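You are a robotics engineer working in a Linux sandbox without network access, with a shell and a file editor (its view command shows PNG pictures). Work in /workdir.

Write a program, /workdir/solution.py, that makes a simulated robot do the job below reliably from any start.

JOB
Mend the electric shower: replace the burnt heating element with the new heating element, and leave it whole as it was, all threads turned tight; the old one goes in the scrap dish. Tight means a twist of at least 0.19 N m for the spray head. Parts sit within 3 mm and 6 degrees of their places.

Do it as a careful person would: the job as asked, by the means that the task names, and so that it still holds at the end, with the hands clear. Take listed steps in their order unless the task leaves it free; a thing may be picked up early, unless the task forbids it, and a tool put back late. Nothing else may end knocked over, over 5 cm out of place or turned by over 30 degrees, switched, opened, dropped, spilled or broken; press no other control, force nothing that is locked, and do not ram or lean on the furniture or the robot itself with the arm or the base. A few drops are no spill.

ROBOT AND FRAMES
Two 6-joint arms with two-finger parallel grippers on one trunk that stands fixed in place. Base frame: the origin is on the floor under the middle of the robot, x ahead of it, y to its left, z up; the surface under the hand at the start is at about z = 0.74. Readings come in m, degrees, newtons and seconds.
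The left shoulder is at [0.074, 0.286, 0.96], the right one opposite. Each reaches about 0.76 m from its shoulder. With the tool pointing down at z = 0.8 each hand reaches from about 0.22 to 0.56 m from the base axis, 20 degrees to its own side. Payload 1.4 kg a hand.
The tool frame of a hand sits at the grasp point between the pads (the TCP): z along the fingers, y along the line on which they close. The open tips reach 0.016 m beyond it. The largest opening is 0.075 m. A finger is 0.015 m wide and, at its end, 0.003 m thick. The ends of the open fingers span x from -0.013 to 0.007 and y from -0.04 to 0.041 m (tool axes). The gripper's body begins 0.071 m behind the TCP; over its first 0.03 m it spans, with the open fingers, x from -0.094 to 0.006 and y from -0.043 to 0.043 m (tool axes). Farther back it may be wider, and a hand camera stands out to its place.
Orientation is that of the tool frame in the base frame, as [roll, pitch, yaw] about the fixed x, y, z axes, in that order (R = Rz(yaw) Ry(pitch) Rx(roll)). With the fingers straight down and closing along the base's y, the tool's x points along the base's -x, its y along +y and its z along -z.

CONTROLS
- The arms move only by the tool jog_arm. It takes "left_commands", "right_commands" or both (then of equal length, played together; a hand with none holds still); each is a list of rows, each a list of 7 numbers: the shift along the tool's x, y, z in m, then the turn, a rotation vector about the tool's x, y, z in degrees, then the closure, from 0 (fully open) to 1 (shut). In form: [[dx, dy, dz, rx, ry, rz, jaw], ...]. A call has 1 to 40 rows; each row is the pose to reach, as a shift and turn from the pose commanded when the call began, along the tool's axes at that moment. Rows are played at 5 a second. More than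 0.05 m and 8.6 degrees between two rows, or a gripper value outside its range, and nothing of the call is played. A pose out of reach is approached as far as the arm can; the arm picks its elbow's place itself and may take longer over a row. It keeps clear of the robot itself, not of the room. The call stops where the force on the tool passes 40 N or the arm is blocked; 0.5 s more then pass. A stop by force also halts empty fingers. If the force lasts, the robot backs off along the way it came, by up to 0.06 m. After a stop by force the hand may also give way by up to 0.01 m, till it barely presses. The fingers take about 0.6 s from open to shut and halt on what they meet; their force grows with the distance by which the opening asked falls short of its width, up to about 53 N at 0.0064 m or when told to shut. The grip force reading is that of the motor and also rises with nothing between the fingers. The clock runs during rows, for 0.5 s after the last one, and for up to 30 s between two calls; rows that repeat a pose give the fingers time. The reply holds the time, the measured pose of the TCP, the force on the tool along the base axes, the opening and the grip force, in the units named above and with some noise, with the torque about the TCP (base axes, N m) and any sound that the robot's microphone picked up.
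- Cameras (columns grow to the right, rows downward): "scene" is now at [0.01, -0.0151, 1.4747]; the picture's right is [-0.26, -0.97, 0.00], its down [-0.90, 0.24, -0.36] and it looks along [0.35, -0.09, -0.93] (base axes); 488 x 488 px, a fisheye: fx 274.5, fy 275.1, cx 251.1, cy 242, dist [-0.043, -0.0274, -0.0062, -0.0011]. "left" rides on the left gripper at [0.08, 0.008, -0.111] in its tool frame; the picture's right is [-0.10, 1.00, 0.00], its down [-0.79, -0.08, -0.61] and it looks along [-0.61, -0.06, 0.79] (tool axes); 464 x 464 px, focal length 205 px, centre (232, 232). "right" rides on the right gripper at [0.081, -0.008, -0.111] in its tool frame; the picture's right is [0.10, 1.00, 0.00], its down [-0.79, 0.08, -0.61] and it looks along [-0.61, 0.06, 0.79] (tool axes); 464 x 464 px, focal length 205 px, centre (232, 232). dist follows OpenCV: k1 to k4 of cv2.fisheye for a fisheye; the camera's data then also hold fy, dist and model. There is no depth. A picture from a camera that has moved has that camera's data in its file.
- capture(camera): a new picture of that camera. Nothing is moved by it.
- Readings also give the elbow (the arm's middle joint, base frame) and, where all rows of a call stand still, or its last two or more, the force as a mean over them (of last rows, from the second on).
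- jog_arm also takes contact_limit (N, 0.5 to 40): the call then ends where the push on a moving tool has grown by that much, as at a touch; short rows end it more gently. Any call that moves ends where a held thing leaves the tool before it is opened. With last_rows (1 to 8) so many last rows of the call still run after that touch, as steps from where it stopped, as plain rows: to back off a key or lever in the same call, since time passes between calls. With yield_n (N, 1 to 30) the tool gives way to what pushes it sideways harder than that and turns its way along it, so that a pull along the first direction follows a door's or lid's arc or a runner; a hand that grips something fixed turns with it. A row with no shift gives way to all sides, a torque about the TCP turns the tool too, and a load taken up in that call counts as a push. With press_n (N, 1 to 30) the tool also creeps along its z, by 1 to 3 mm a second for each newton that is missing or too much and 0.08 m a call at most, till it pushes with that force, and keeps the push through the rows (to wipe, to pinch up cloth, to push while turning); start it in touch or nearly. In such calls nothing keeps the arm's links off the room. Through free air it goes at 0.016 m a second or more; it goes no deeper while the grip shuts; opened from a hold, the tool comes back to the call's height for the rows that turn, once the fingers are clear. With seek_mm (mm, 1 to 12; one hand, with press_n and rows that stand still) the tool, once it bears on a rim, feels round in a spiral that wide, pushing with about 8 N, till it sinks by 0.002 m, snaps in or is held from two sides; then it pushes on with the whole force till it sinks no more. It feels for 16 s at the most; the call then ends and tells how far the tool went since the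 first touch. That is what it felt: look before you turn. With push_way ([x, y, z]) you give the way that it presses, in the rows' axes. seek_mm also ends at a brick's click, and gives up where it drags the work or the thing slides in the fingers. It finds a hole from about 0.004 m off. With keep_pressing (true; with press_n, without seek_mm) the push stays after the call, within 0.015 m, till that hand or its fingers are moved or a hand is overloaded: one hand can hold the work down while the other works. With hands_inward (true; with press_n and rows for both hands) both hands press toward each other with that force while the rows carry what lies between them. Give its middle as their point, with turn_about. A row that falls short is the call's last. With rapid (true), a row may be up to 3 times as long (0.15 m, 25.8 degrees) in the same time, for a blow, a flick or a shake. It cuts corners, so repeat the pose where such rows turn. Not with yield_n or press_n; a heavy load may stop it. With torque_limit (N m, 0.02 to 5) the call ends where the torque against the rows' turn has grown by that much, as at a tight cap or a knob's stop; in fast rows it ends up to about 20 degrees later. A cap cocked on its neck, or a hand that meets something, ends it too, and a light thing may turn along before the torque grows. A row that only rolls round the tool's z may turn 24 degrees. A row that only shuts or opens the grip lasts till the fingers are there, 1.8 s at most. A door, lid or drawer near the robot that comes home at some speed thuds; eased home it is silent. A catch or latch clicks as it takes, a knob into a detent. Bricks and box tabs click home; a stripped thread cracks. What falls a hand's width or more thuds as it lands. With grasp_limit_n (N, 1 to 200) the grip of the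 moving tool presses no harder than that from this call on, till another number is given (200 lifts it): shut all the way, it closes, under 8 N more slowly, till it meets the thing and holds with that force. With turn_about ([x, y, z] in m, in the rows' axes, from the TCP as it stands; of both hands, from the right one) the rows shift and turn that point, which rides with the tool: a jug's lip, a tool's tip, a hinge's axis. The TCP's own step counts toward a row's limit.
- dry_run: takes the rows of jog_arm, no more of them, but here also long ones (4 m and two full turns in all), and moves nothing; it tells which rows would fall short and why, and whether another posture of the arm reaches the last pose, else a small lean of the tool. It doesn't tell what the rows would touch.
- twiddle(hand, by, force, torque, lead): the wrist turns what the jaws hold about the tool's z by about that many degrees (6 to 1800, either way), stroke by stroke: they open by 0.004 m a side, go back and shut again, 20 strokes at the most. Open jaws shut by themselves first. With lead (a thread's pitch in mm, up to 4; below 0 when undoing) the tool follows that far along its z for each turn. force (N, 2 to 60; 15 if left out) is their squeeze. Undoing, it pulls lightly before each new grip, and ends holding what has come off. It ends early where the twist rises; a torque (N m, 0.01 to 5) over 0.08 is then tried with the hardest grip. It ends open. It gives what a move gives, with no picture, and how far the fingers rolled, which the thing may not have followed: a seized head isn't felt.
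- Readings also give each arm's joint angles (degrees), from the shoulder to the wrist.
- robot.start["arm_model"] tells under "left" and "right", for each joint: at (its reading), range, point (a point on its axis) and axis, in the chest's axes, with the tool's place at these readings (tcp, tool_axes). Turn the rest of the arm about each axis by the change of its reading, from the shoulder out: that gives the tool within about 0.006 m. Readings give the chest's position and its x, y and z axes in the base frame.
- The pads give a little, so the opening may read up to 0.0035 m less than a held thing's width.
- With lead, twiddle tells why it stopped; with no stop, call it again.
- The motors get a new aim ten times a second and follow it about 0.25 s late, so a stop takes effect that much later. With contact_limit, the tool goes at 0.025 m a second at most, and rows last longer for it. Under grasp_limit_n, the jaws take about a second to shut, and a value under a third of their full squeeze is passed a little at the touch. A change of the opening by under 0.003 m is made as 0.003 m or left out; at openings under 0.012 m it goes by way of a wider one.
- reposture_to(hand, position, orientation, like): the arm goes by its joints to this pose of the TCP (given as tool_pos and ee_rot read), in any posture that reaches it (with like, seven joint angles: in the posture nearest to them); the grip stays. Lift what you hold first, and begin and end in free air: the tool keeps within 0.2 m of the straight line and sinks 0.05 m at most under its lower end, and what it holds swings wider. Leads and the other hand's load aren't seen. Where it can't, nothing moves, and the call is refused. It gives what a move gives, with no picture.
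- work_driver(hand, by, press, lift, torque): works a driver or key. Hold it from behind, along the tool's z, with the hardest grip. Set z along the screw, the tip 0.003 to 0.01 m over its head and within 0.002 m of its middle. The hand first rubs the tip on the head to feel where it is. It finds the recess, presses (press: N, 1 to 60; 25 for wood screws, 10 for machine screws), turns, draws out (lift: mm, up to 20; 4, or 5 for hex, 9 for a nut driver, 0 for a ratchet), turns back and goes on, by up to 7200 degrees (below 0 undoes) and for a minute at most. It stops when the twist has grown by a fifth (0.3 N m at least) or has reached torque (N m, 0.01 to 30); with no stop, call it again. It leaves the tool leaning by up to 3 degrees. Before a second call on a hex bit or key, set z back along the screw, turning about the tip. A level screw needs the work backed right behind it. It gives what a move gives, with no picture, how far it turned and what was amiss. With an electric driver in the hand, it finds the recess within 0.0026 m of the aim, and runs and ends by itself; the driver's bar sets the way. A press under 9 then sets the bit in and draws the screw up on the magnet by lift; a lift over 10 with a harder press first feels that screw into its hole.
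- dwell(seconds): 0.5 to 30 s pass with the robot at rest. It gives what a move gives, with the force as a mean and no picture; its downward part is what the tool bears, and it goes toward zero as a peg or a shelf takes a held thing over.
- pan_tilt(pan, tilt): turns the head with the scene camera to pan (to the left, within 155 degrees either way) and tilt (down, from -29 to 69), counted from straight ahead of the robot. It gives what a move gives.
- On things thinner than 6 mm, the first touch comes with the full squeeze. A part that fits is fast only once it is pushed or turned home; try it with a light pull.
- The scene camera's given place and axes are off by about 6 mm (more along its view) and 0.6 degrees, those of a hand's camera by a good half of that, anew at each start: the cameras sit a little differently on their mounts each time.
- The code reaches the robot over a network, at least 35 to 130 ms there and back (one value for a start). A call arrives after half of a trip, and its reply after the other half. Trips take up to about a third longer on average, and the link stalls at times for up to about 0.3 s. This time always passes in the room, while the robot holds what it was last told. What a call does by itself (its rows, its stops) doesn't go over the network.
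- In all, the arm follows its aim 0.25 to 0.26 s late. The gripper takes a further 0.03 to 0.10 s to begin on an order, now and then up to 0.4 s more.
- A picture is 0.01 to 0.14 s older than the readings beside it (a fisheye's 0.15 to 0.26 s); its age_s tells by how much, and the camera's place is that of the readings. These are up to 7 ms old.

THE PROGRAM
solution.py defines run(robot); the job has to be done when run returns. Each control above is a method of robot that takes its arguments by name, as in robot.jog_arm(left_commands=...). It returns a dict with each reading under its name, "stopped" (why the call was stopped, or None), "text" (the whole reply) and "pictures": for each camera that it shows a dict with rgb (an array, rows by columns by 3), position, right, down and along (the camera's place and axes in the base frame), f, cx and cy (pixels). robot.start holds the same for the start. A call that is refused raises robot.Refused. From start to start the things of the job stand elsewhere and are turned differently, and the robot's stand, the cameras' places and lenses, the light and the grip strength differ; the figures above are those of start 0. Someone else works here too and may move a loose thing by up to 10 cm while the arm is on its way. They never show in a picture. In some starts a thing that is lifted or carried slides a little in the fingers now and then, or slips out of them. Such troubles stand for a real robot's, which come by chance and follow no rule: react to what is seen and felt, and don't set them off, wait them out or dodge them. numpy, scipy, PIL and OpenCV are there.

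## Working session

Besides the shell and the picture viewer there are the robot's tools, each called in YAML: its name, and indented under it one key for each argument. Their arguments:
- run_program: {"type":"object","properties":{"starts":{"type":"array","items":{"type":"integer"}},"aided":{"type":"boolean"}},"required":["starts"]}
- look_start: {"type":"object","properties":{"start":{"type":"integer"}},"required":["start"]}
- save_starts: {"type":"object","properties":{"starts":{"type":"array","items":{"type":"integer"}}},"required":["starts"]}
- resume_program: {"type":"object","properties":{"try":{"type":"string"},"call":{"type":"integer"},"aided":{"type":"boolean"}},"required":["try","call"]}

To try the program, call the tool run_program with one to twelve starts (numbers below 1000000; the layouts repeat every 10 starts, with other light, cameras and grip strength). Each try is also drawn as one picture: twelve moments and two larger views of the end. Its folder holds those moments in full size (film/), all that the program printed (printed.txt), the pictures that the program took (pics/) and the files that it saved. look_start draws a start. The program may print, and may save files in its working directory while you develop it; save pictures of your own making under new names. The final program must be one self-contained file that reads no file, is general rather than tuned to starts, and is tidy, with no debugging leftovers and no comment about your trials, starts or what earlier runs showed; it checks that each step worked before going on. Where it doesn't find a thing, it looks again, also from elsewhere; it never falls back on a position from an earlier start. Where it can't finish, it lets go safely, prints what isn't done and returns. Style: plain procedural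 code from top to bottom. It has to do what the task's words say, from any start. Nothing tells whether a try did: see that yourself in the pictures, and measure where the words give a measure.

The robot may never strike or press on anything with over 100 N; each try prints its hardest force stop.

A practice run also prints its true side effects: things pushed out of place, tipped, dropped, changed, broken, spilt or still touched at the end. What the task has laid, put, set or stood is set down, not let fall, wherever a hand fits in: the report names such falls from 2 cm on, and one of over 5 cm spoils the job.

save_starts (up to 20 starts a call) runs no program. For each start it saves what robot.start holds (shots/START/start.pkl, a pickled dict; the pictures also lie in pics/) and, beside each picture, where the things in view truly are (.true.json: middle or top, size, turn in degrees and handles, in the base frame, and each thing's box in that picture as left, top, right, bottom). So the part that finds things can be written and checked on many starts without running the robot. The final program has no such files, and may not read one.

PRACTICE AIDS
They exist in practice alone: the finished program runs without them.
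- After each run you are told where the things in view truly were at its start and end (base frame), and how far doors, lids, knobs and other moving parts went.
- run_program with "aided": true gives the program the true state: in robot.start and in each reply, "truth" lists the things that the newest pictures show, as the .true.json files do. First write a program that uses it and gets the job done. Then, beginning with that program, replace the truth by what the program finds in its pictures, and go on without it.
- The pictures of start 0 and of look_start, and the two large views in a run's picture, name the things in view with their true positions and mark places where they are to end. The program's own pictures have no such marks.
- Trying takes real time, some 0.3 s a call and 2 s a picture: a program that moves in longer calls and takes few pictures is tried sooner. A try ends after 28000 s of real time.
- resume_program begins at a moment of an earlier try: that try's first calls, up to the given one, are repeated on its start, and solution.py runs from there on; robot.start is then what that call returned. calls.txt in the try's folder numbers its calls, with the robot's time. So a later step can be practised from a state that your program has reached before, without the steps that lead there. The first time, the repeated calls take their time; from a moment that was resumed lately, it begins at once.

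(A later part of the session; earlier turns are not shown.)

```bash
cd /workdir && cat src/d_handle.py
```

```text
# ---------------------------------------------------------------- handling loose parts

HIGH = TABLE_Z + 0.18                            # the open fingers clear the whole shower at this height
MEETING = np.array([0.45, 0.0, TABLE_Z + 0.12])  # where the hands pass a part or show it to each other
TOWARD = {'left': 90, 'right': -90}              # headings from there to the arms' sides
SIDE_GRIP = 0.014                                # height on a lying part where it is taken across
BULGES = [(0.08, 0, -0.111), (-0.07, 0, -0.1), (0, 0, -0.1)]  # camera and body of the gripper


def grasp(part, T, heading, lean=None):
    """Tool pose that holds an upright part by its top."""
    return T @ pointing(UP * part['grip'], heading - bearing(T[:3, 0]), part['lean'] if lean is None else lean)


def side_grasp(T, lean, heading=0):
    """Tool pose that holds a lying part across its foot; the heading is counted from the way its top points."""
    return pointing(apply(T, UP * SIDE_GRIP), bearing(T[:3, 2]) + heading, lean + 90 - tilt(T))


def heading_of(T):
    return bearing(T[:3, 1]) - 90


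def opening_for(part):
    return min(OPEN, part['width'] + 0.024)


def obstacles():
    """Place, radius and height of what stands tall on the table."""
    shower = JOB['shower']
    things = [(shower[:3, 3], 0.058, top_of_shower()), (apply(shower, (0.085, 0, 0)), 0.035, 0.045)]
    return things + [(JOB['places'][part['name']][:3, 3], part['radius'], part['height'])
                     for part in (HEAD, BAFFLE, CHAMBER) if part['name'] in JOB['places']]


def top_of_shower():
    return max([0.06] + [part['seat'] + part['height'] for part in JOB['fitted']])


def roomy(T):
    return all(length(point[:2] - place[:2]) > radius + 0.05 or point[2] > TABLE_Z + height + 0.035
               for point in apply(T, BULGES) for place, radius, height in obstacles())


def close_on(hand, part, T):
    grip(hand, part['width'], part['name'])
    ARMS[hand].update(part=part, held=inverse(tool(hand)) @ T)


def holder_of(part):
    return next((hand for hand in OTHER if ARMS[hand]['part'] is part), None)


def by_its_top(hand):
    return ARMS[hand]['held'][2, 2] < -0.6


def let_go(hand):
    jaws(hand, opening_for(ARMS[hand]['part']))
    ARMS[hand]['part'] = None


def choose_hold(hand, part, T):
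    """The best grip that is to be had on a loose part, as a function from the part's pose to the tool's."""
    if tilt(T) < 40:
        holds = [partial(grasp, part, heading=facing(hand, T[:3, 3]) + swing, lean=part['lean'] + more)
                 for swing in (0, 40, -40, 75, -75) for more in (0, 10, 20, 30)]
    else:
        holds = [partial(side_grasp, lean=lean, heading=heading) for heading in (0, 180) for lean in (30, 20, 10, 0)]
    for margin in (8, 4):
        for hold in holds:
            if roomy(hold(T)) and feasible(hand, raised(hold(T), 0.04), hold(T), margin=margin):
                return hold
    raise RuntimeError(f'the {part["name"]} is out of reach')


def pick_up(part):
    """Take a loose part with the nearer hand and lift it a little."""
    T = JOB['places'].pop(part['name']) if part['name'] in JOB['places'] else locate(part)
    hand = nearer_hand(T[:3, 3])
    rest(OTHER[hand])
    hold = choose_hold(hand, part, T)
    jaws(hand, opening_for(part))
    travel(hand, raised(hold(T), 0.04), HIGH - 0.04)
    JOB['last seen'][part['name']], T = T[:3, 3], see_loose(look(hand), part, [T])
    require(T is not None, f'the {part["name"]} is not where it was')
    move(hand, settle(hand, raised(hold(T), 0.016)) @ hold(T))
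    close_on(hand, part, T)
    lift(hand, 0.035)
    see_held(hand, part)


def lowest(part, T):
    """Height of the lowest point of a part in a pose."""
    return T[2, 3] + min(0, T[2, 2] * part['height']) - part['radius'] * np.hypot(T[0, 2], T[1, 2])


def carry(hand, T):
    """Bring the held part to a pose, no higher than it takes to pass over what stands on the way."""
    part, held = ARMS[hand]['part'], ARMS[hand]['held']
    now, floor = ARMS[hand]['aim'] @ held, TABLE_Z + 0.035
    line = np.linspace(now[:2, 3], T[:2, 3], 30)
    for place, radius, height in obstacles():
        if np.linalg.norm(line - place[:2], axis=1).min() < radius + part['radius'] + 0.03:
            floor = max(floor, TABLE_Z + height + 0.012)
    stations = [within_reach(hand, raised(end, floor - lowest(part, end)) @ inverse(held))
                for end in (now, T) if lowest(part, end) < floor]
    move(hand, *stations, T @ inverse(held), step=0.02)


def set_down(hand, T):
    """Carry the held part to a pose on the table, put it down and take the hand away."""
    part = ARMS[hand]['part']
    carry(hand, raised(T, 0.015))
    see_held(hand, part)
    goal = T @ inverse(ARMS[hand]['held'])
    move(hand, raised(goal, 0.01), raised(goal, -0.004), step=0.005)
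    let_go(hand)
    JOB['places'][part['name']] = T
    lift(hand, 0.045)


def spot_for(part, near, suits):
    shower = JOB['shower']
    avoid = [(place, radius + 0.015) for place, radius, _ in obstacles()]
    avoid += [(apply(shower, (x, 0, 0)), 0.11) for x in (0.12, 0.22)]
    return free_spot(np.array(near), part['radius'] + 0.04, suits, avoid)


def park():
    """Stand the part that has come off on a free place of the table."""
    part, held = ARMS['right']['part'], ARMS['right']['held']

    def standing(place):
        return upright(place, facing('right', place) - heading_of(inverse(held)))

    def suits(place):
        return reachable('right', *(raised(standing(place), rise) @ inverse(held) for rise in (0, 0.08)))

    set_down('right', standing(spot_for(part, (0.32, -0.27), suits)))


def turn_round(hand):
    """Lay a part that is held the wrong way round down again, so that it can be taken the right way."""
    part, held = ARMS[hand]['part'], ARMS[hand]['held']
    now = ARMS[hand]['aim'] @ held
    side = np.sign(wrapped(bearing(now[:3, 2]) - facing(hand, now[:3, 3])))

    def laid(place):
        swing = facing(hand, place) + side * 75 - bearing(now[:3, 2])
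        return pose(place + UP * part['radius']) @ turn('z', swing) @ pose(axes=now[:3, :3]) @ pose(-UP * SIDE_GRIP)

    def suits(place):
        holds = laid(place) @ inverse(held), side_grasp(laid(place), 10)
        return nearer_hand(place) == hand and reachable(hand, *holds) and all(roomy(T) for T in holds)

    set_down(hand, laid(spot_for(part, (0.45, REST[hand][1] / 2), suits)))


def top_grasp(part, T):
    """Tool pose that holds a slanting part by its top, the camera underneath."""
    return pointing(apply(T, UP * part['grip']), bearing(T[:3, 2]) + 180, tilt(T) + part['lean'])


def see_offered(hand, giver, cam, behind=()):
    """Pose of the part in the other hand as this hand's camera sees it."""
    arm = ARMS[giver]
    T, share = search(cam, arm['part']['shape'], [tool(giver) @ arm['held']], (8, 8, 8, 1.5, 1.5, 1), behind,
                      window=16, scales=(0.85, 1.0, 1.15, 1.3))
    require(share > FOUND, f'the {hand} hand does not see the {arm["part"]["name"]}')
    return T


def hand_over(giver):
    """Pass a part that is held across to the other hand, which takes it by its top."""
    taker, part, held = OTHER[giver], ARMS[giver]['part'], ARMS[giver]['held']
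    offered = pose(MEETING) @ turn('yz', (60, TOWARD[taker])) @ pose(-UP * SIDE_GRIP)
    carry(giver, side_grasp(offered, np.degrees(np.arcsin(held[2, 2]))) @ held)
    jaws(taker, opening_for(part))
    travel(taker, top_grasp(part, see_held(giver, part)) @ pose((0, 0, -0.035)), HIGH - 0.04)
    T = see_offered(taker, giver, look(taker))
    goal = top_grasp(part, T)
    move(taker, settle(taker, goal @ pose((0, 0, -0.016)), way=-goal[:3, 2]) @ goal @ pose((0, 0, 0.007)))
    close_on(taker, part, T)
    let_go(giver)
    move(giver, ARMS[giver]['aim'] @ pose((0, 0, -0.06)))
    say('   held before', gap(np.eye(4), ARMS[taker]['held'] @ pose(UP * part['grip']))[:3] * 1000)
    see_held(taker, part)
    say('   held after', gap(np.eye(4), ARMS[taker]['held'] @ pose(UP * part['grip']))[:3] * 1000)


def measure_pins(hand):
    """Point the held element's foot at the other hand's camera to learn how its pins are turned."""
    arm, other = ARMS[hand], OTHER[hand]
    shown = pose(MEETING + UP * 0.05) @ turn('yz', (78, TOWARD[hand]))
    carry(hand, top_grasp(NEW, shown) @ arm['held'])
    shown = see_held(hand, NEW)
    spot = ARMS[other]['mount'][:3, 3] + (-0.018, 0, 0.078)
    stand = pointing(shown[:3, 3], bearing(shown[:3, 2]), 167 - tilt(shown)) @ pose(PAD - spot)
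    jaws(other, OPEN)
    move(other, stand @ pose((0, 0, -0.06)), stand)
    cam = look(other)
    T = see_offered(other, hand, cam)
    brass = cv2.GaussianBlur(np.log(cam['image'][..., 1] / cam['image'][..., 0]), (0, 0), 3)
    yaws = np.arange(0, 180, 0.5)
    tips = np.array([[(T @ turn('z', yaw) @ pin @ pose(UP * 0.002))[:3, 3] for pin in PIN_PLACES] for yaw in yaws])
    glow = sample(brass, project(cam, tips))
    best = glow.sum(axis=1).argmax()
    say('   pins', yaws[best], glow[best] * 100, np.median(glow) * 100)
    shot(cam, [lathe((0, 0), (1.6, 0, BRASS), (1.6, 0.1, BRASS), at=at) for at in PIN_PLACES], T @ turn('z', yaws[best]), 0, [], 'pins')
    require(glow[best].min() - np.median(glow) > 0.04, 'the pins of the new element are not to be seen')
    arm['held'] = arm['held'] @ turn('z', bearing((inverse(shown) @ T)[:3, 0]) + yaws[best])
    move(other, stand @ pose((0, 0, -0.06)))
    rest(other)


def fetch(part):
    """Get a loose part into a hand that holds it by its top, and tell which hand that is."""
    for _ in range(6):
        hand = holder_of(part)
        if hand is None:
            pick_up(part)
        elif by_its_top(hand):
            return hand
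        elif ARMS[hand]['held'][0, 2] < 0:
            hand_over(hand)
        else:
            turn_round(hand)
    raise RuntimeError(f'the {part["name"]} cannot be taken the right way round')
```

```bash
cd /workdir && cat src/e_job.py
```

```text
# ---------------------------------------------------------------- the shower as a whole

WORK_PLACE, WORK_YAW = np.array([0.385, -0.035, TABLE_Z]), 105


def seat(part, above=0.0):
    return JOB['shower'] @ pose(UP * (part['seat'] + above))


def crosswise():
    """Heading of the right hand at which it stands across the pipe."""
    return bearing(JOB['shower'][:3, 0]) - 90


def prepare():
    JOB.update(fitted=[BURNT, CHAMBER, BAFFLE, HEAD], loose=0.0, places={})
    JOB['last seen'] = {}
    play({hand: path(hand, pointing(REST[hand], 0)) for hand in OTHER})
    JOB['robot'].pan_tilt(pan=-5, tilt=55)
    for hand in OTHER:
        calibrate_camera(hand)


def learn_arm(hand, stands, doubt):
    """Look at the shower from several stands (turn, lean, distance, height) to learn the arm's joint offsets."""
    views, known = [], JOB['shower']
    for yaw, lean, back, height in stands:
        place = JOB['shower'][:3, 3]
        way = facing(hand, place)
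        move(hand, within_reach(hand, pointing(apply(upright(place, way), (-back, 0, height)), way + yaw, lean), 6))
        T, share = search(look(hand), shower_shape(), [JOB['shower']], ANYWHERE,
                          window=24, scales=(0.88, 1.0, 1.12))
        require(share > FOUND, f'the {hand} hand does not see the shower')
        views.append((ARMS[hand]['angles'], inverse(tool(hand)) @ T))
        JOB['shower'] = calibrate_joints(hand, views, known, doubt)


def find_shower():
    JOB['shower'] = spot_shower(survey('left', 'right'))
    learn_arm('right', [(0, 10, 0.10, 0.21), (-45, 0, 0.12, 0.19), (0, 40, 0.11, 0.16), (25, 35, 0.08, 0.19)], 0.01)


def carry_shower(goal):
    """Take the closed shower by its spray head and set it down at the goal."""
    def holds(start, lean):
        return [grasp(HEAD, T @ pose(UP * HEAD['seat']), bearing(T[:3, 0]) + yaw, lean) for T in (start, goal)]

    yaws = [facing('right', T[:3, 3]) - bearing(T[:3, 0]) for T in (JOB['shower'], goal)]
    yaw = yaws[0] + wrapped(yaws[1] - yaws[0]) / 2
    leans = [lean for lean in range(5, 45, 5)
             if reachable('right', *(raised(T, rise) for T in holds(JOB['shower'], lean) for rise in (0, 0.04)))]
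    require(leans, 'the shower is out of reach')
    jaws('right', OPEN)
    travel('right', raised(holds(JOB['shower'], leans[0])[0], 0.035), HIGH)
    take, put = holds(see_shower('right'), leans[0])
    JOB.setdefault('home', upright(np.r_[JOB['shower'][:2, 3], TABLE_Z], bearing(JOB['shower'][:3, 0])))
    move('right', settle('right', raised(take, 0.022), 0.002) @ take)
    grip('right', HEAD['width'], HEAD['name'])
    move('right', raised(take, 0.025), raised(put, 0.025), step=0.015, swing=4)
    move('right', raised(put, 0.002), step=0.006)
    jaws('right', OPEN)
    move('right', raised(put, 0.04))
    JOB['shower'] = goal
    require(length(see_shower('right')[:2, 3] - goal[:2, 3]) < 0.02, 'the shower was not set down at its place')


def bring_closer():
    def suits(place):
        return reachable('right', pointing(place + UP * 0.175, facing('right', place)), margin=4)

    carry_shower(upright(free_spot(WORK_PLACE, 0.095, suits), WORK_YAW))


def learn_left_arm():
    move('right', pointing((0.30, -0.22, HIGH + 0.02), 10))
    learn_arm('left', [(0, 10, 0.13, 0.21), (-30, 15, 0.15, 0.19), (10, 40, 0.15, 0.14)], 0.001)


def watch_shower():
    """Bring the open left hand to a stand above the pipe from which its camera sees all of the shower."""
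    jaws('left', OPEN)
    travel('left', JOB['shower'] @ pointing((0.135, 0, 0.125), 180, 42), HIGH - 0.04)


def hold_pipe(distance, depth):
    """Steady the shower with the left hand, which takes the pipe at a distance from the axis and so deep between the fingers."""
    watch_shower()
    goal = see_shower('left') @ pointing((distance, 0, PIPE_HEIGHT), 180, 50) @ pose((depth / 3, 0, depth))
    jaws('left', 0.055)
    move('left', settle('left', raised(goal, 0.008 + depth / 3), 0.0015) @ goal)
    grip('left', PIPE_WIDTH, 'pipe')


# ---------------------------------------------------------------- taking it apart

PITCH, THREAD = 0.004, 0.008
TIGHT = 0.48                        # N m: well over the twist asked for, as the wrist's friction is in the reading
CLOCKWISE, ANTICLOCKWISE = -50, 40  # ends of the right hand's strokes, between which it clears the left hand


def grip_seated(part, deeper=0.0):
    """Close the right hand on a part that sits in the shower."""
    above = JOB['loose'] * (part is HEAD)
    jaws('right', opening_for(part))
    travel('right', raised(grasp(part, seat(part, above), crosswise()), 0.04), HIGH - 0.02)
    see_shower('right')
    goal = grasp(part, seat(part, above), crosswise())
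    move('right', settle('right', raised(goal, 0.008)) @ raised(goal, -deeper), step=0.01)
    close_on('right', part, seat(part, above))


def stroke(last, lead=PITCH, push=0.0, swing=6.0, **options):
    """Turn the right hand round the spray head's axis, following its thread; returns why it stopped early."""
    def turned():
        return wrapped(heading_of(tool('right')) - crosswise())

    def height(angle):
        return float(np.clip(loose + lead * (angle - first) / 360, 0, THREAD))

    first, loose = turned(), JOB['loose']
    angles = np.linspace(first, last, int(abs(last - first) / swing) + 2)[1:]
    goals = [grasp(HEAD, seat(HEAD, height(angle)), crosswise() + angle) for angle in angles]
    stopped = attempt({'right': path('right', *goals, push=UP * push, swing=swing + 1)}, **options)
    JOB['loose'] = height(turned())
    require(not stopped or 'torque' in stopped, f'a turn was stopped: {stopped}')
    return stopped


def grip_anew(angle):
    jaws('right', OPEN)
    stroke(angle, lead=0, swing=7.0)
    grip('right', HEAD['width'], HEAD['name'])


def unscrew_head():
    grip_seated(HEAD)
    for _ in range(16):
        run_out = JOB['loose'] > THREAD - 0.0004
        stroke(ANTICLOCKWISE, push=1)
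        if run_out:
            before, aim = tool('right')[2, 3], ARMS['right']['aim']
            move('right', grasp(HEAD, seat(HEAD, THREAD), crosswise() + ANTICLOCKWISE), raised(aim, 0.025), step=0.006)
            if tool('right')[2, 3] - before > 0.017:
                JOB['fitted'].remove(HEAD)
                return
            move('right', aim)
        grip_anew(CLOCKWISE)
    raise RuntimeError('the spray head does not come off')


def pull_out(part):
    """Pull harder and harder, the left hand pushing back, until the part pops out of its seat."""
    hold_pipe(0.070, 0.012)
    grip_seated(part, 0.012 if part is BURNT else 0.008)
    start, outward, JOB['heard'] = ARMS['right']['aim'], 0.3 * JOB['shower'][:3, 0], ''
    for force in range(8, 60, 4):
        pushing = ARMS['left']['push']
        paths = {hand: path(hand, ARMS[hand]['aim'], push=force * way)
                 for hand, way in (('right', UP - outward), ('left', outward - 0.7 * UP))}
        if 'short' in JOB['robot'].dry_run(**rows('left', paths['left']))['text']:
            ARMS['left']['push'] = pushing
            del paths['left']
        stopped = attempt(paths)
        out = 'pop' in JOB['heard'] or (force <= 20 and tool('right')[2, 3] - start[2, 3] > 0.02 and not stopped)
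        if out or stopped:
            break
    require(out, f'the {part["name"]} does not come out')
    JOB['fitted'].remove(part)
    play({'right': path('right', raised(start, 0.062)), 'left': path('left', raised(ARMS['left']['aim'], 0.008))})
    watch_shower()
    for hand in OTHER:
        renew_aim(hand)


def put_aside(part):
    """Stand a part that has come off on the table; if it has slipped from the fingers, see where it is."""
    if holder_of(part) is None:
        fetch(part)
    park()


def take_off_head():
    if HEAD in JOB['fitted']:
        hold_pipe(0.084, 0)
        unscrew_head()
    put_aside(HEAD)


def take_off_baffle():
    if BAFFLE in JOB['fitted']:
        grip_seated(BAFFLE)
        JOB['fitted'].remove(BAFFLE)
    put_aside(BAFFLE)


def take_off_chamber():
    if CHAMBER in JOB['fitted']:
        pull_out(CHAMBER)
    put_aside(CHAMBER)


def laid_at(hand, place):
    """Pose, as flat as the hand can make it, in which the held element touches down to lie at a place."""
    held, way = ARMS[hand]['held'], facing(hand, place)
    for lean in sorted(range(0, 51, 5), key=lambda lean: abs((pointing(place, way, lean) @ held)[2, 2]))[:4]:
        T = pointing(place, way, lean) @ held
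        T = pose(place - 0.02 * unit(T[:3, 2] * (1, 1, 0)) + UP * (T[2, 3] - lowest(BURNT, T)), T[:3, :3])
        if reachable(hand, T @ inverse(held), raised(T, 0.04) @ inverse(held), margin=4):
            return T
    return None


def lay(hand, place):
    T = laid_at(hand, place)
    require(T is not None, 'the place for the burnt element is out of reach')
    carry(hand, raised(T, 0.04))
    goal = T @ inverse(ARMS[hand]['held'])
    move(hand, goal, step=0.01)
    let_go(hand)
    move(hand, raised(goal @ pose((0, 0, -0.03)), 0.02), within_reach(hand, raised(goal @ pose((0, 0, -0.03)), 0.06)))
    JOB['last seen'][BURNT['name']], T = place, see_loose(look(hand), BURNT, ways_to_rest(BURNT, place), window=22)
    require(T is not None, 'the burnt element is not where it was laid')
    return T


def scrap():
    """Lay the burnt element in the dish; if that is too far for the hand that has it, the other one takes over."""
    if holder_of(BURNT) is None:
        pick_up(BURNT)
    hand = holder_of(BURNT)
    survey(OTHER[hand])
    require('dish' in JOB, 'the dish is not to be seen')
    if laid_at(hand, JOB['dish']) is None:
        def suits(place):
            return nearer_hand(place) != hand and abs(place[1] - 0.03) > 0.03 and laid_at(hand, place) is not None

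        JOB['places'][BURNT['name']] = lay(hand, free_spot(MEETING, 0.06, suits, [(place, 0.08) for place, _, _ in obstacles()]))
        rest(hand)
        pick_up(BURNT)
        hand = holder_of(BURNT)
    for _ in range(3):
        dish, way = JOB['dish'], facing(hand, JOB['dish'])
        carry(hand, within_reach(hand, pointing(apply(upright(dish, way), (-0.03, 0, 0.115)), way, 40)) @ ARMS[hand]['held'])
        cam = look(hand)
        see_held(hand, BURNT, cam)
        if see_dish(with_colours(cam)) and length(JOB['dish'] - dish) < 0.03:
            break
    T = lay(hand, JOB['dish'])
    require(length(apply(T, UP * BURNT['height'] / 2)[:2] - JOB['dish'][:2]) < 0.05, 'the burnt element is not in the dish')
    rest(hand)


# ---------------------------------------------------------------- putting it together

def see_both(hand, eye):
    """Pose of the held part as against its seat, and the line of sight to it."""
    part, cam = ARMS[hand]['part'], look(eye)
    behind = placed(shower_shape(), see_shower(eye, cam))
    T = inverse(seat(part)) @ (see_held(hand, part, cam, behind) if eye == hand else see_offered(eye, hand, cam, behind))
    return T, unit(T[:3, 3] - apply(inverse(seat(part)), cam['at'][:3, 3]))


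def set_in(hand, eye):
    """Lower the held part with a light push, aiming anew each time, until it sinks into its seat.

    The first touch is a little to one side, which tells how high the part rests when it misses.
    """
    arm = ARMS[hand]
    part, entry = arm['part'], arm['part']['entry']
    yaw = wrapped(facing(hand, JOB['shower'][:3, 3]) - heading_of(seat(part) @ inverse(arm['held'])))
    spin = turn('z', 180 * round(yaw / 180) if part is NEW else yaw * (abs(yaw) > 40))
    carry(hand, seat(part, entry + 0.012) @ spin)
    T, _ = see_both(hand, eye)
    goal = seat(part, entry) @ spin @ inverse(seat(part) @ T) @ tool(hand)
    goal = settle(hand, raised(goal, 0.006), 0.0007) @ goal
    aside, rim, JOB['heard'] = 0.004 * tool(eye)[:3, 1], 0.0, ''
    for touch in range(12):
        aim = pose(aside * (touch == 0)) @ goal
        if touch:
            move(hand, raised(pose(aside * (touch == 1)) @ goal, 0.011), raised(aim, 0.011), raised(aim, 0.002), step=0.005)
        else:
            move(hand, raised(aim, 0.011), raised(aim, 0.002), step=0.005)
        move(hand, raised(aim, -0.006), push=-3 * UP, step=0.004)
        T, sight = see_both(hand, eye)
        rim = max(rim, tool(hand)[2, 3])
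        say('   set_in', part['name'], touch, fmt(T @ inverse(spin)), 'below rim', round((rim - tool(hand)[2, 3]) * 1000, 1))
        if (rim - tool(hand)[2, 3] > 0.0026 and T[2, 3] < entry) or T[2, 3] < entry - 0.0055 or 'snap' in JOB['heard']:
            return
        miss = seat(part)[:3, :3] @ ((T[:3, 3] + sight * (T[2, 3] - entry)) * (1, 1, 0)) - aside * (touch == 0)
        say('   miss', miss * 1000)
        miss += 0.0003 * touch * (touch > 3) * apply(turn('z', 137 * touch), (1, 0, 0))
        goal = pose(-(0.7 if touch else 0.5) * miss) @ goal
    raise RuntimeError(f'the {part["name"]} does not go into its seat')


def push_home(hand):
    """Push the part harder and harder until it snaps in."""
    part = ARMS[hand]['part']
    for force in range(8, 48, 5):
        if 'snap' in JOB['heard']:
            break
        move(hand, ARMS[hand]['aim'], push=-force * UP)
    move(hand, raised(ARMS[hand]['aim'], 0.002))
    require('snap' in JOB['heard'], f'the {part["name"]} does not snap in')


def leave_seated(hand):
    JOB['fitted'].append(ARMS[hand]['part'])
    let_go(hand)
    move(hand, raised(ARMS[hand]['aim'], 0.045))
    see_shower(hand)


def fit_part(part):
    """Put a loose part into its seat in the shower."""
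    if part in JOB['fitted']:
        return
    hand = fetch(part)
    rest(OTHER[hand])
    if part is NEW:
        measure_pins(hand)
    if part is HEAD:
        watch_shower()
        see_shower('left')
        JOB['loose'] = THREAD
    set_in(hand, 'left' if part is HEAD else hand)
    if part in (NEW, CHAMBER):
        push_home(hand)
    leave_seated(hand)


def twist_tight():
    """Turn on in small steps until the spray head resists with the full twist; tells whether it does."""
    for angle in np.arange(wrapped(heading_of(tool('right')) - crosswise()) - 2, CLOCKWISE - 8, -2):
        stroke(angle, push=-2)
        if JOB['reply']['right_torque'][2] > TIGHT:
            return True
    return False


def screw_on_head():
    hold_pipe(0.084, 0)
    grip_seated(HEAD)
    for _ in range(14):
        stopped = stroke(CLOCKWISE, push=-2, swing=6 if JOB['loose'] > 0.0015 else 3, torque_limit=0.25)
        if (stopped or JOB['reply']['right_torque'][2] > 0.25) and twist_tight():
            break
        grip_anew(ANTICLOCKWISE)
    else:
        raise RuntimeError('the spray head does not get tight')
    say('   loose', JOB['loose'] * 1000)
    require(JOB['loose'] < 0.002, 'the spray head has jammed on its thread')
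    let_go('right')
    lift('right', 0.04)
    renew_aim('right')
    watch_shower()


def put_back():
    """Return the shower to where it stood, or as near as there is room."""
    home = JOB['home']

    def suits(place):
        pipe = place[:2] + 0.1 * home[:2, 0]
        return np.linalg.norm(JOB['clutter'] - pipe, axis=1).min(initial=1) > 0.025

    survey('left', 'right')
    carry_shower(pose(free_spot(home[:3, 3], 0.07, suits), home[:3, :3]))


# ---------------------------------------------------------------- the job

STEPS = [('set up the cameras', prepare),
         ('find the shower', find_shower),
         ('bring the shower closer', bring_closer),
         ('learn the left arm', learn_left_arm),
         ('take off the spray head', take_off_head),
         ('take off the baffle plate', take_off_baffle),
         ('take off the heating chamber', take_off_chamber),
         ('pull out the burnt element', partial(pull_out, BURNT)),
         ('lay the burnt element in the dish', scrap),
         ('fit the new element', partial(fit_part, NEW)),
         ('fit the heating chamber', partial(fit_part, CHAMBER)),
         ('fit the baffle plate', partial(fit_part, BAFFLE)),
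         ('put on the spray head', partial(fit_part, HEAD)),
         ('screw the spray head tight', screw_on_head),
         ('put the shower back', put_back),
         ('take the hands away', partial(rest, 'left', 'right'))]


def get_clear():
    """After trouble: keep what is truly held, let go of the rest and lift the hands."""
    attempt({hand: path(hand, ARMS[hand]['aim']) for hand in OTHER})
    for hand in ('right', 'left'):
        arm = ARMS[hand]
        if arm['part'] is None or arm['part'] in JOB['fitted'] or abs(arm['width'] - arm['part']['width']) > 0.006:
            if arm['part'] is not None:
                JOB['last seen'][arm['part']['name']] = tool(hand)[:3, 3]
            arm['part'] = None
            jaws(hand, min(OPEN, arm['width'] + 0.025))
            move(hand, within_reach(hand, arm['aim'] @ pose((0, 0, -0.03))), step=0.015)
    for hand in ('right', 'left'):
        lift(hand, max(0, HIGH - 0.02 - ARMS[hand]['aim'][2, 3]))
        renew_aim(hand)


def give_up():
    """Put down what the hands still hold and take them away."""
    get_clear()
    for hand, arm in ARMS.items():
        if arm['part'] is not None:
            now = arm['aim'] @ arm['held']

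            def lowered(place):
                return pose(place - now[:3, 3] + UP * (now[2, 3] - lowest(arm['part'], now))) @ now

            set_down(hand, lowered(spot_for(arm['part'], (0.35, 0.6 * REST[hand][1]),
                                            lambda place: reachable(hand, lowered(place) @ inverse(arm['held'])))))
    rest('left', 'right')


def succeeds(name, step, tries=4):
    """Do a step, and again after any trouble."""
    for again in range(tries):
        try:
            if again:
                get_clear()
            step()
            return True
        except (RuntimeError, JOB['robot'].Refused) as trouble:
            print(f'Trouble in the step "{name}": {trouble}')
            say('TROUBLE', name, trouble)
    return False


def run(robot):
    set_up(robot)
    not_done = []
    for number, (name, step) in enumerate(STEPS):
        if not succeeds(name, step):
            succeeds('let go', give_up, tries=2)
            not_done += [name] if step is scrap else [name for name, _ in STEPS[number:]]
            if step is not scrap:
                break
    print('Not done: ' + ', '.join(not_done) if not_done else 'The shower is mended.')
```

```bash
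cd /workdir && cat src/dbg.py mk.py ed.py lg.sh vs.py; cat tmp/x3.py
```

```text
# ================================================================ debugging (not part of the final program)
import pickle, base64, traceback, inspect
np.set_printoptions(precision=1, suppress=True, linewidth=200)
DBG = dict(calls=0, motion=0, n=0, log=open('log.txt', 'w'), truth=None, step='')
def say(*a): print(*a, file=DBG['log'], flush=True)
class Proxy:
    def __init__(s, r): s.r = r; s.start = r.start; s.Refused = r.Refused
    def __getattr__(s, k):
        def f(*a, **kw):
            out = getattr(s.r, k)(*a, **kw); DBG['calls'] += 1
            if k != 'capture' and k != 'dry_run': DBG['motion'] = DBG['calls']
            if out.get('truth'): DBG['truth'] = out['truth']
            if k == 'dry_run': say('  dry', out['text'][:200].replace('\n', ' '))
            if k not in ('capture', 'pan_tilt', 'dry_run'):
                ex = [l for l in out['text'].split('\n') if not l.startswith(('time:', 'left_', 'right_', 'chest', 'head pan', 'left joints allow', 'right joints allow'))]
                hs = [h for h in OTHER if h + '_commands' in kw] or [kw.get('hand', 'right')]
                for h in hs:
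                    rd = pose(out[h + '_tool_pos']) @ turn('xyz', out[h + '_ee_rot']); g = gap(ARMS[h]['sent'], rd)
                    say(f"  #{DBG['calls']} t{out['time']:.0f} {who()} {h[0]} n{len(kw.get(h + '_commands', []))} p{np.array(out[h + '_tool_pos']) * 1000} lag{g[:3] * 1000}{np.degrees(g[3:])} F{out[h + '_wrist_force']} T{out[h + '_torque']} w{out[h + '_width']}", ' '.join(ex))
            return out
        return f
def who(): return '/'.join([f.function for f in inspect.stack(0)[2:8] if f.function not in ('play', 'attempt', 'move', 'run', 'f', '<lambda>', '<genexpr>', '<listcomp>', 'logged', 'succeeds', '<module>') and f.filename == __file__][:3][::-1])
def fmt(T): return f"{T[:3, 3] * 1000} yaw{bearing(T[:3, 0]):.1f} tilt{np.degrees(T[:2, 2])}"
def truths():
    return ' | '.join(f"{t['name'][:9]} {t['centre']} y{t['yaw']} t{t['tilt']} {t['foot_top_z']}" for t in DBG['truth'] or [] if 'centre' in t and t['name'] not in ('leaflet', 'kitchen light switch'))
def shot(cam, shape, T, share, behind, tag):
    DBG['n'] += 1
    uv = outline(cam, placed(shape, T), behind)[1]
    if len(uv) < 2: uv = np.array([[0., 0], [464, 464]])
    c = (uv.min(0) + uv.max(0)) / 2; h = max(45, (uv.max(0) - uv.min(0)).max() / 2 + 12); sc = 340 / 2 / h; box = c - h
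    im = cv2.warpAffine(np.clip(cam['image'][:, :, ::-1] - 12, 0, 255).astype(np.uint8), np.array([[sc, 0, -box[0] * sc], [0, sc, -box[1] * sc]]), (340, 340), flags=cv2.INTER_CUBIC)
    for u in (uv - box) * sc: cv2.circle(im, tuple(int(round(x * 8)) for x in u), 7, (255, 0, 255), -1, cv2.LINE_AA, 3)
    if 'table' not in cam: im = np.ascontiguousarray(im[::-1, ::-1])
    cv2.putText(im, f"{DBG['n']} {tag[-34:]} {share:.2f}", (2, 12), 0, 0.42, (0, 255, 255), 1)
    cv2.imwrite(f"v{DBG['n']:03d}.jpg", im)
    pickle.dump(dict(pic=cam['data'], at=cam['at'], f=cam['f'], centre=cam['centre'], hidden=cv2.imencode('.png', cam['hidden'])[1], shape=shape, behind=behind, T=T, truth=DBG['truth'], tag=tag, tools={h: tool(h) for h in OTHER}), open(f"v{DBG['n']:03d}.pkl", 'wb'))
    say(f"v{DBG['n']} {tag} share {share:.2f} {fmt(T)}")
def wrap_fit(f):
    def logged(cam, shape, guess, spread, behind=(), **kw):
        DBG['depth'] = DBG.get('depth', 0) + 1
        try: T, share = f(cam, shape, guess, spread, behind, **kw)
        finally: DBG['depth'] -= 1
        if not DBG['depth']: shot(cam, shape, T, share, behind, who())
        return T, share
    return logged
fit, search = wrap_fit(fit), wrap_fit(search)
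def checkpoint(name):
    state = dict(job={k: v for k, v in JOB.items() if k not in ('robot', 'reply')}, arms=ARMS, call=DBG['motion'], n=DBG['n'])
    state['job']['fitted'] = [p['name'] for p in JOB.get('fitted', [])]
    state['arms'] = {h: dict(a, part=a['part'] and a['part']['name']) for h, a in ARMS.items()}
    pickle.dump(state, open(f'state_{name}.pkl', 'wb')); say(f"== {name} call {DBG['motion']} t={JOB['reply']['time']}", truths())
def restore(robot, blob):
    s = pickle.loads(base64.b64decode(blob)); JOB.update(s['job']); ARMS.update(s['arms']); JOB['robot'] = robot; JOB.setdefault('loose', 0.0); JOB.setdefault('heard', ''); JOB.setdefault('last seen', {})
    JOB['fitted'] = [p for n in JOB['fitted'] for p in (HEAD, BAFFLE, CHAMBER, BURNT, NEW) if p['name'] == n]
    for a in ARMS.values(): a.setdefault('stopped', False); a['part'] = next((p for p in (HEAD, BAFFLE, CHAMBER, BURNT, NEW) if p['name'] == a.get('part')), None)
    DBG['calls'] = DBG['motion'] = s['call']; take_readings(robot.start)
def peek():
    JOB['robot'].capture(camera='scene'); say('   truth:', truths())
def wrap_step(k, f):
    def logged():
        DBG['tries'] = DBG.get('tries', []) + [k]; checkpoint(k if DBG['tries'].count(k) == 1 else f"{k}r{DBG['tries'].count(k)}"); f()
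    return logged
real_run, real_set_up = run, set_up
def run(robot):
    global STEPS, set_up, FIRST, BLOB
    robot = Proxy(robot)
    if BLOB:
        now = np.radians(robot.start['right_joint angles'] + robot.start['left_joint angles'])[[0, 1, 3, 4, 5, 6, 7, 8, 10, 11, 12, 13]]
        FIRST, BLOB = min(BLOB, key=lambda b: length(np.concatenate([pickle.loads(base64.b64decode(b[1]))['arms'][h]['angles'] for h in ('right', 'left')]) - now))
    STEPS = [(n, wrap_step(k, f)) for k, (n, f) in enumerate(STEPS)][FIRST:LAST]
    if BLOB: set_up = lambda r: restore(r, BLOB)
    try:
        real_run(robot); checkpoint('end')
        if 'experiment' in globals(): experiment()
    except Exception:
        traceback.print_exc(limit=-4); say(traceback.format_exc())
    for h in OTHER: say(h, 'offset', np.degrees(ARMS[h]['offset']), 'mount', gap(MOUNT[h], ARMS[h]['mount'])[:3] * 1000)
import sys, base64, pickle, glob, os
# usage: mk.py final | mk.py [last=N] [from=022_start0:9,022_start1:9] [first=K] [exp=file]
os.chdir('/workdir')
a = dict(x.split('=') for x in sys.argv[1:] if '=' in x)
src = ''.join(open(f).read() for f in sorted(glob.glob('src/[a-z]_*.py')))
if 'final' not in sys.argv:
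    blobs = []
    for x in a['from'].split(',') if 'from' in a else []:
        run, k = x.split(':'); raw = open(f'runs/{run}/state_{k}.pkl', 'rb').read()
        blobs.append((int(a.get('first', k if k.isdigit() else 99)), base64.b64encode(raw).decode()))
        print('resume', run, 'call', pickle.loads(raw)['call'])
    src += f"\n\nFIRST, LAST, BLOB = 0, {a.get('last', None)}, {blobs!r}\n" + open('src/dbg.py').read()
    if 'exp' in a: src += '\n' + open(a['exp']).read()
else:
    src = ''.join(l for l in src.splitlines(True) if not l.lstrip().startswith(('say(', 'shot(')))
compile(src, 'solution.py', 'exec'); open('solution.py', 'w').write(src)
import re
def sub(f, a, b):
    f = '/workdir/src/' + f; s = open(f).read(); assert s.count(a) == 1, (f, a, s.count(a)); open(f, 'w').write(s.replace(a, b))
def put(f, name, text):
    """replace the top-level function name by text ('' deletes it)"""
    f = '/workdir/src/' + f; s = open(f).read()
    m = re.search(r'^def ' + name + r'\(.*?(?=^\S|\Z)', s, re.S | re.M); assert m, name
    tail = s[m.end():]
    open(f, 'w').write(s[:m.start()] + (text.strip('\n') + ('\n\n\n' if tail else '\n') if text else '') + tail)
#!/bin/bash
# usage: lg.sh run [grep pattern] [width]
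grep -E "${2:-.}" runs/$1*/log.txt | cut -c1-${3:-190}
import sys, glob, cv2, numpy as np
# usage: vs.py run [1-5,9 | -3 (last three)] [run2 sel ...]
fs = []
for r, sel in zip(sys.argv[1::2], sys.argv[2::2]):
    for run in sorted(glob.glob(f'/workdir/runs/{r}*')):
        all_ = sorted(glob.glob(run + '/v*.jpg'))
        if sel == 'all': fs += all_
        elif sel[0] == '-': fs += all_[int(sel):]
        else:
            want = [k for x in sel.split(',') for k in (range(int(x.split('-')[0]), int(x.split('-')[-1]) + 1))]
            fs += [f for f in all_ if int(f[-7:-4]) in want]
ims = [cv2.imread(f) for f in fs]; cols = len(ims) if len(ims) < 4 else 3 if len(ims) in (5, 6, 9) else 4 if len(ims) <= 16 else 6
while len(ims) % cols: ims.append(ims[0] * 0)
im = np.vstack([np.hstack(ims[i:i + cols]) for i in range(0, len(ims), cols)])
if cols == 6: im = cv2.resize(im, None, fx=0.72, fy=0.72, interpolation=cv2.INTER_AREA)
cv2.imwrite('/workdir/tmp/m.png', im)
def tr_():
    JOB['robot'].capture(camera='left'); tr = {t['name']: t for t in DBG['truth'] if 'centre' in t}; h, s = tr['spray head'], tr['electric shower']
    ax = np.array(s['centre'][:2]) + 0.0176 * np.array([np.cos(np.radians(s['yaw'])), np.sin(np.radians(s['yaw']))])
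    return f"{(np.array(h['centre'][:2]) - ax) @ JOB['shower'][:2, :2] * 1000} z{h['centre'][2] * 1000:.0f} t{h['tilt']}/{s['tilt']}"
def experiment():
    hand = fetch(HEAD); rest('left'); watch_shower(); see_shower('left'); JOB['loose'] = THREAD
    for ex, ey, tl, far in [(0, 0, 6, -8), (0, 2.5, 6, -8), (0, -2.5, 6, -8), (0, 0, 8, -8), (-2.5, 2.5, 8, -8), (2.5, -2.5, 8, -8)]:
        carry(hand, seat(HEAD, 0.03))
        T = inverse(seat(HEAD)) @ see_offered('left', hand, look('left'), placed(shower_shape(), JOB['shower']))
        hold = inverse(seat(HEAD) @ T) @ tool(hand)
        at = lambda x, z, a: seat(HEAD, z / 1000) @ pose(((x + ex) / 1000, ey / 1000, 0)) @ turn('y', a) @ hold
        fix = settle(hand, at(5, 26, tl), 0.001); out = [tr_()]
        move(hand, fix @ at(5, 12, tl), push=-1.5 * UP, step=0.003); out.append(tr_())
        move(hand, fix @ at(far, 11, tl), push=-1.5 * UP, step=0.002); out.append(tr_())
        move(hand, fix @ at(far, 5, -1), push=-1.5 * UP, step=0.002, swing=1); out.append(tr_())
        move(hand, fix @ at(-2, 3, 0), push=-3 * UP, step=0.002); out.append(tr_())
        say('RES', ex, ey, tl, ' | '.join(out))
        move(hand, raised(ARMS[hand]['aim'], 0.025), step=0.008)
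        carry(hand, upright((0.33, -0.2, 0.86), bearing(seat(HEAD)[:3, 0]))); see_shower('left')
```

```bash
cd /workdir && cp -r src tmp/src_v4 && for s in 0 1 5 6 7 8 9; do echo "-- $s"; ./lg.sh 037_start$s "set_in (new|heat|baff)" 120; done
```

```text
-- 0
   set_in new element 0 [3.2 0.9 5.4] yaw-0.2 tilt[-0.2 -0.6] below rim 0.0
   set_in new element 1 [3.  1.5 5.3] yaw0.2 tilt[-0.1 -0.6] below rim 0.0
   set_in new element 2 [-0.2  0.  -0.4] yaw0.3 tilt[-0.3 -0.7] below rim 5.7
   set_in heating chamber 0 [ 0.3 -0.  -0.7] yaw0.0 tilt[0.7 0.4] below rim 0.0
   set_in baffle plate 0 [3.6 1.  5.1] yaw0.2 tilt[ 0.3 -0. ] below rim 0.0
   set_in baffle plate 1 [3.4 1.3 5. ] yaw0.2 tilt[-0.   0.2] below rim 0.1
   set_in baffle plate 2 [-0.3  0.1 -0.8] yaw0.3 tilt[ 0.4 -0.4] below rim 5.6
-- 1
   set_in new element 0 [-0.4 -1.2  4.3] yaw0.1 tilt[-1.8  0.1] below rim 0.0
   set_in new element 1 [ 0.6 -1.3  4. ] yaw0.1 tilt[-2.6  0.3] below rim 0.1
   set_in new element 2 [-0.9  0.5 -2.3] yaw0.2 tilt[-2.9  0.6] below rim 5.3
   set_in heating chamber 0 [1.9 1.2 2.3] yaw-0.0 tilt[0.4 0.2] below rim 0.0
   set_in heating chamber 1 [2.  0.7 2. ] yaw-0.0 tilt[0.5 0.3] below rim 0.2
   set_in heating chamber 2 [ 0.8 -1.9 -1.9] yaw0.2 tilt[0.6 0.7] below rim 3.9
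   set_in baffle plate 0 [2.9 0.4 4.9] yaw-0.0 tilt[ 0.2 -0.4] below rim 0.0
   set_in baffle plate 1 [ 0.4  0.6 -0.7] yaw-0.1 tilt[ 0.4 -0.3] below rim 5.8
-- 5
   set_in new element 0 [4.5 3.6 4.7] yaw-3.9 tilt[-0.2 -1.9] below rim 0.0
   set_in new element 1 [2.2 2.6 4.9] yaw-3.8 tilt[ 0.2 -1.8] below rim 0.0
   set_in new element 2 [ 1.9 -0.5  4.6] yaw-3.9 tilt[-0.3 -2.1] below rim 0.0
   set_in new element 3 [ 0.6 -1.2  4.3] yaw-3.9 tilt[-1.  -2.2] below rim 0.3
   set_in new element 4 [ 0.  -2.7  4.5] yaw-3.9 tilt[-1.4 -2.1] below rim 0.2
   set_in new element 5 [-0.2 -1.   4.7] yaw-3.9 tilt[-1.4 -3.3] below rim 0.2
   set_in new element 6 [-0.2 -1.4  4.7] yaw-3.9 tilt[-1.7 -3. ] below rim 0.3
   set_in new element 7 [-0.7 -0.7  4.8] yaw-3.9 tilt[-1.4 -2.7] below rim 0.0
   set_in new element 8 [-0.7 -2.7  4.6] yaw-3.9 tilt[-1.2 -2.2] below rim 0.2
   set_in new element 9 [ 0.6 -0.5  3.3] yaw-3.9 tilt[-1.6 -1.4] below rim 1.7
   set_in new element 10 [ 0.1 -4.   4.5] yaw-3.7 tilt[-0.4 -1.8] below rim 0.2
   set_in new element 11 [ 0.2  0.1 -1.1] yaw-3.5 tilt[-0.5 -2.3] below rim 5.6
   set_in heating chamber 0 [2.5 1.5 3.2] yaw-0.2 tilt[ 0.1 -0.2] below rim 0.0
   set_in heating chamber 1 [ 0.6  0.1 -0.4] yaw0.1 tilt[0.5 0.1] below rim 3.9
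   set_in baffle plate 0 [3.5 1.1 4.5] yaw0.4 tilt[ 0.2 -0. ] below rim 0.0
   set_in baffle plate 1 [2.2 1.3 4.7] yaw0.4 tilt[ 0.2 -0.6] below rim 0.1
   set_in baffle plate 2 [ 0.2  0.3 -0.7] yaw0.2 tilt[ 0.4 -0.6] below rim 5.2
-- 6
   set_in new element 0 [-0.8 -0.1 -1. ] yaw-0.1 tilt[-0.5 -0.1] below rim 0.0
   set_in heating chamber 0 [ 0.2  0.  -0.7] yaw-0.0 tilt[ 0.1 -0.1] below rim 0.0
   set_in baffle plate 0 [4.6 1.7 5.1] yaw0.0 tilt[ 0.2 -0.2] below rim 0.0
   set_in baffle plate 1 [2.4 2.1 5. ] yaw0.2 tilt[ 0.4 -0.1] below rim 0.0
   set_in baffle plate 2 [-0.1  0.1 -0.8] yaw0.5 tilt[0.2 0.3] below rim 5.5
-- 7
   set_in new element 0 [3.8 2.9 4.5] yaw-0.2 tilt[-0.1 -0.2] below rim 0.0
   set_in new element 1 [2.7 2.2 4.4] yaw-0.1 tilt[-0.8 -1.3] below rim 0.0
   set_in new element 2 [ 0.7 -0.6 -1.2] yaw0.2 tilt[ 0.1 -0.9] below rim 5.3
   set_in heating chamber 0 [3.2 1.7 3.3] yaw0.1 tilt[ 0.1 -0.1] below rim 0.0
   set_in heating chamber 1 [2.6 1.3 3.1] yaw0.0 tilt[0.3 0.1] below rim 0.1
   set_in heating chamber 2 [ 0.5  0.1 -0.9] yaw0.0 tilt[ 0.5 -0.2] below rim 4.7
   set_in baffle plate 0 [2.9 1.1 4.9] yaw0.2 tilt[ 0.1 -0.1] below rim 0.0
   set_in baffle plate 1 [1.6 1.8 4.9] yaw0.2 tilt[ 0.2 -0.1] below rim 0.0
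   set_in baffle plate 2 [-0.2  0.4 -0.8] yaw0.4 tilt[ 0.5 -0.1] below rim 5.4
-- 8
   set_in new element 0 [1.8 0.6 6.3] yaw-0.4 tilt[-0.6  0.4] below rim 0.0
   set_in new element 1 [0.9 0.1 1. ] yaw-0.2 tilt[-0.6  0.5] below rim 5.9
   set_in heating chamber 0 [3.1 1.  3.5] yaw0.4 tilt[0.4 0. ] below rim 0.0
   set_in heating chamber 1 [ 0.3 -0.3 -0.4] yaw0.8 tilt[0.8 0.4] below rim 3.7
   set_in baffle plate 0 [ 0.6 -0.  -0.8] yaw0.2 tilt[ 0.4 -0.2] below rim 0.0
-- 9
   set_in new element 0 [ 3.2 -0.2  5.5] yaw0.3 tilt[-0.8 -0.1] below rim 0.0
   set_in new element 1 [1.8 1.1 5.5] yaw0.6 tilt[-0.5 -0.4] below rim 0.0
   set_in new element 2 [ 0.1  0.2 -0.2] yaw0.7 tilt[-0.4 -1. ] below rim 5.5
   set_in heating chamber 0 [3.7 1.9 3.3] yaw-0.1 tilt[ 0.1 -0.5] below rim 0.0
   set_in heating chamber 1 [ 0.1  0.1 -0.6] yaw0.2 tilt[0.7 0.3] below rim 3.9
   set_in baffle plate 0 [0.1 5.1 4.2] yaw2.1 tilt[ 0.9 -0.3] below rim 0.0
   set_in baffle plate 1 [ 1.   0.7 -1.7] yaw1.2 tilt[ 1.1 -0.5] below rim 5.2
```

```bash
cd /workdir && ls runs | tail -12; ./lg.sh 040_start5 "RES|see_offered" 260; ./lg.sh 039_start5 "RES" 260;  cat runs/037_start6/printed.txt | head; cat runs/037_start3/printed.txt | head -20
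```

```text
037_start1
037_start2
037_start3
037_start4
037_start5
037_start6
037_start7
037_start8
037_start9
038_start5
039_start6
040_start5
v5 experiment/see_offered share 0.67 [370.4 -41.8 808.8] yaw113.3 tilt[-0.6  1.1]
RES 0 0 6 [ 5.5 -0.3] z846 t6/0 | [4.6 0. ] z834 t6/0 | [ 2.4 -0.1] z833 t5/0 | [-2.6  1.3] z832 t2/2 | [-1.3  1.8] z831 t2/2
v7 experiment/see_offered share 0.71 [374.6 -46.1 810.6] yaw114.8 tilt[-0.6  0.8]
RES 0 2.5 6 [6.8 2.5] z845 t6/0 | [6.4 1.9] z834 t6/0 | [1.5 0.9] z833 t4/0 | [-2.6  1.7] z832 t3/1 | [-0.8  0.8] z831 t2/0
v9 experiment/see_offered share 0.70 [376.4 -45.8 812.9] yaw115.0 tilt[-1.   0.2]
RES 0 -2.5 6 [ 6.1 -3.5] z846 t6/0 | [ 7.7 -0.4] z834 t6/0 | [ 2.9 -1.2] z834 t5/0 | [-1.6 -1. ] z831 t2/2 | [-1.2 -0.1] z830 t0/0
v11 experiment/see_offered share 0.73 [377.9 -47.3 813.2] yaw115.1 tilt[0.  0.1]
RES 0 0 8 [8.6 2. ] z844 t8/0 | [ 8.7 -0.2] z833 t8/0 | [ 4.7 -1.7] z841 t7/0 | [-3.4 -0.1] z838 t3/3 | [-1.6 -1. ] z837 t2/2
v13 experiment/see_offered share 0.73 [378.4 -43.7 813.6] yaw115.4 tilt[-0.3 -0. ]
RES -2.5 2.5 8 [6.4 1.9] z847 t8/0 | [2.8 1.7] z834 t7/0 | [2.8 1.7] z833 t6/0 | [-3.5  1.2] z832 t4/2 | [-2.2  1.7] z832 t3/1
v15 experiment/see_offered share 0.68 [379.3 -44.9 814.2] yaw112.1 tilt[-1.4 -1.7]
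RES 2.5 -2.5 8 [12.9 -3.5] z847 t7/0 | [12.2 -0. ] z833 t8/0 | [3.7 0.5] z836 t7/0 | [-1.7  0.9] z832 t2/0 | [-1.3  1.8] z831 t2/0
Trouble in the step "fit the new element": the new element cannot be taken the right way round
The shower is mended.
Trouble in the step "take off the heating chamber": a move was stopped: stopped in row 1 (left hand): the force on the tool passed its limit at 40 N (the readings are from after the stop); the commanded pose is now the measured one
Trouble in the step "lay the burnt element in the dish": the place for the burnt element is out of reach
Trouble in the step "lay the burnt element in the dish": the place for the burnt element is out of reach
Trouble in the step "lay the burnt element in the dish": the place for the burnt element is out of reach
Trouble in the step "lay the burnt element in the dish": the place for the burnt element is out of reach
Trouble in the step "let go": the burnt element is not to be seen between the fingers
Trouble in the step "let go": a place is out of reach of the left hand
Not done: lay the burnt element in the dish, fit the new element, fit the heating chamber, fit the baffle plate, put on the spray head, screw the spray head tight, put the shower back, take the hands awaygrep: runs/039_start5*/log.txt: No such file or directory
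```

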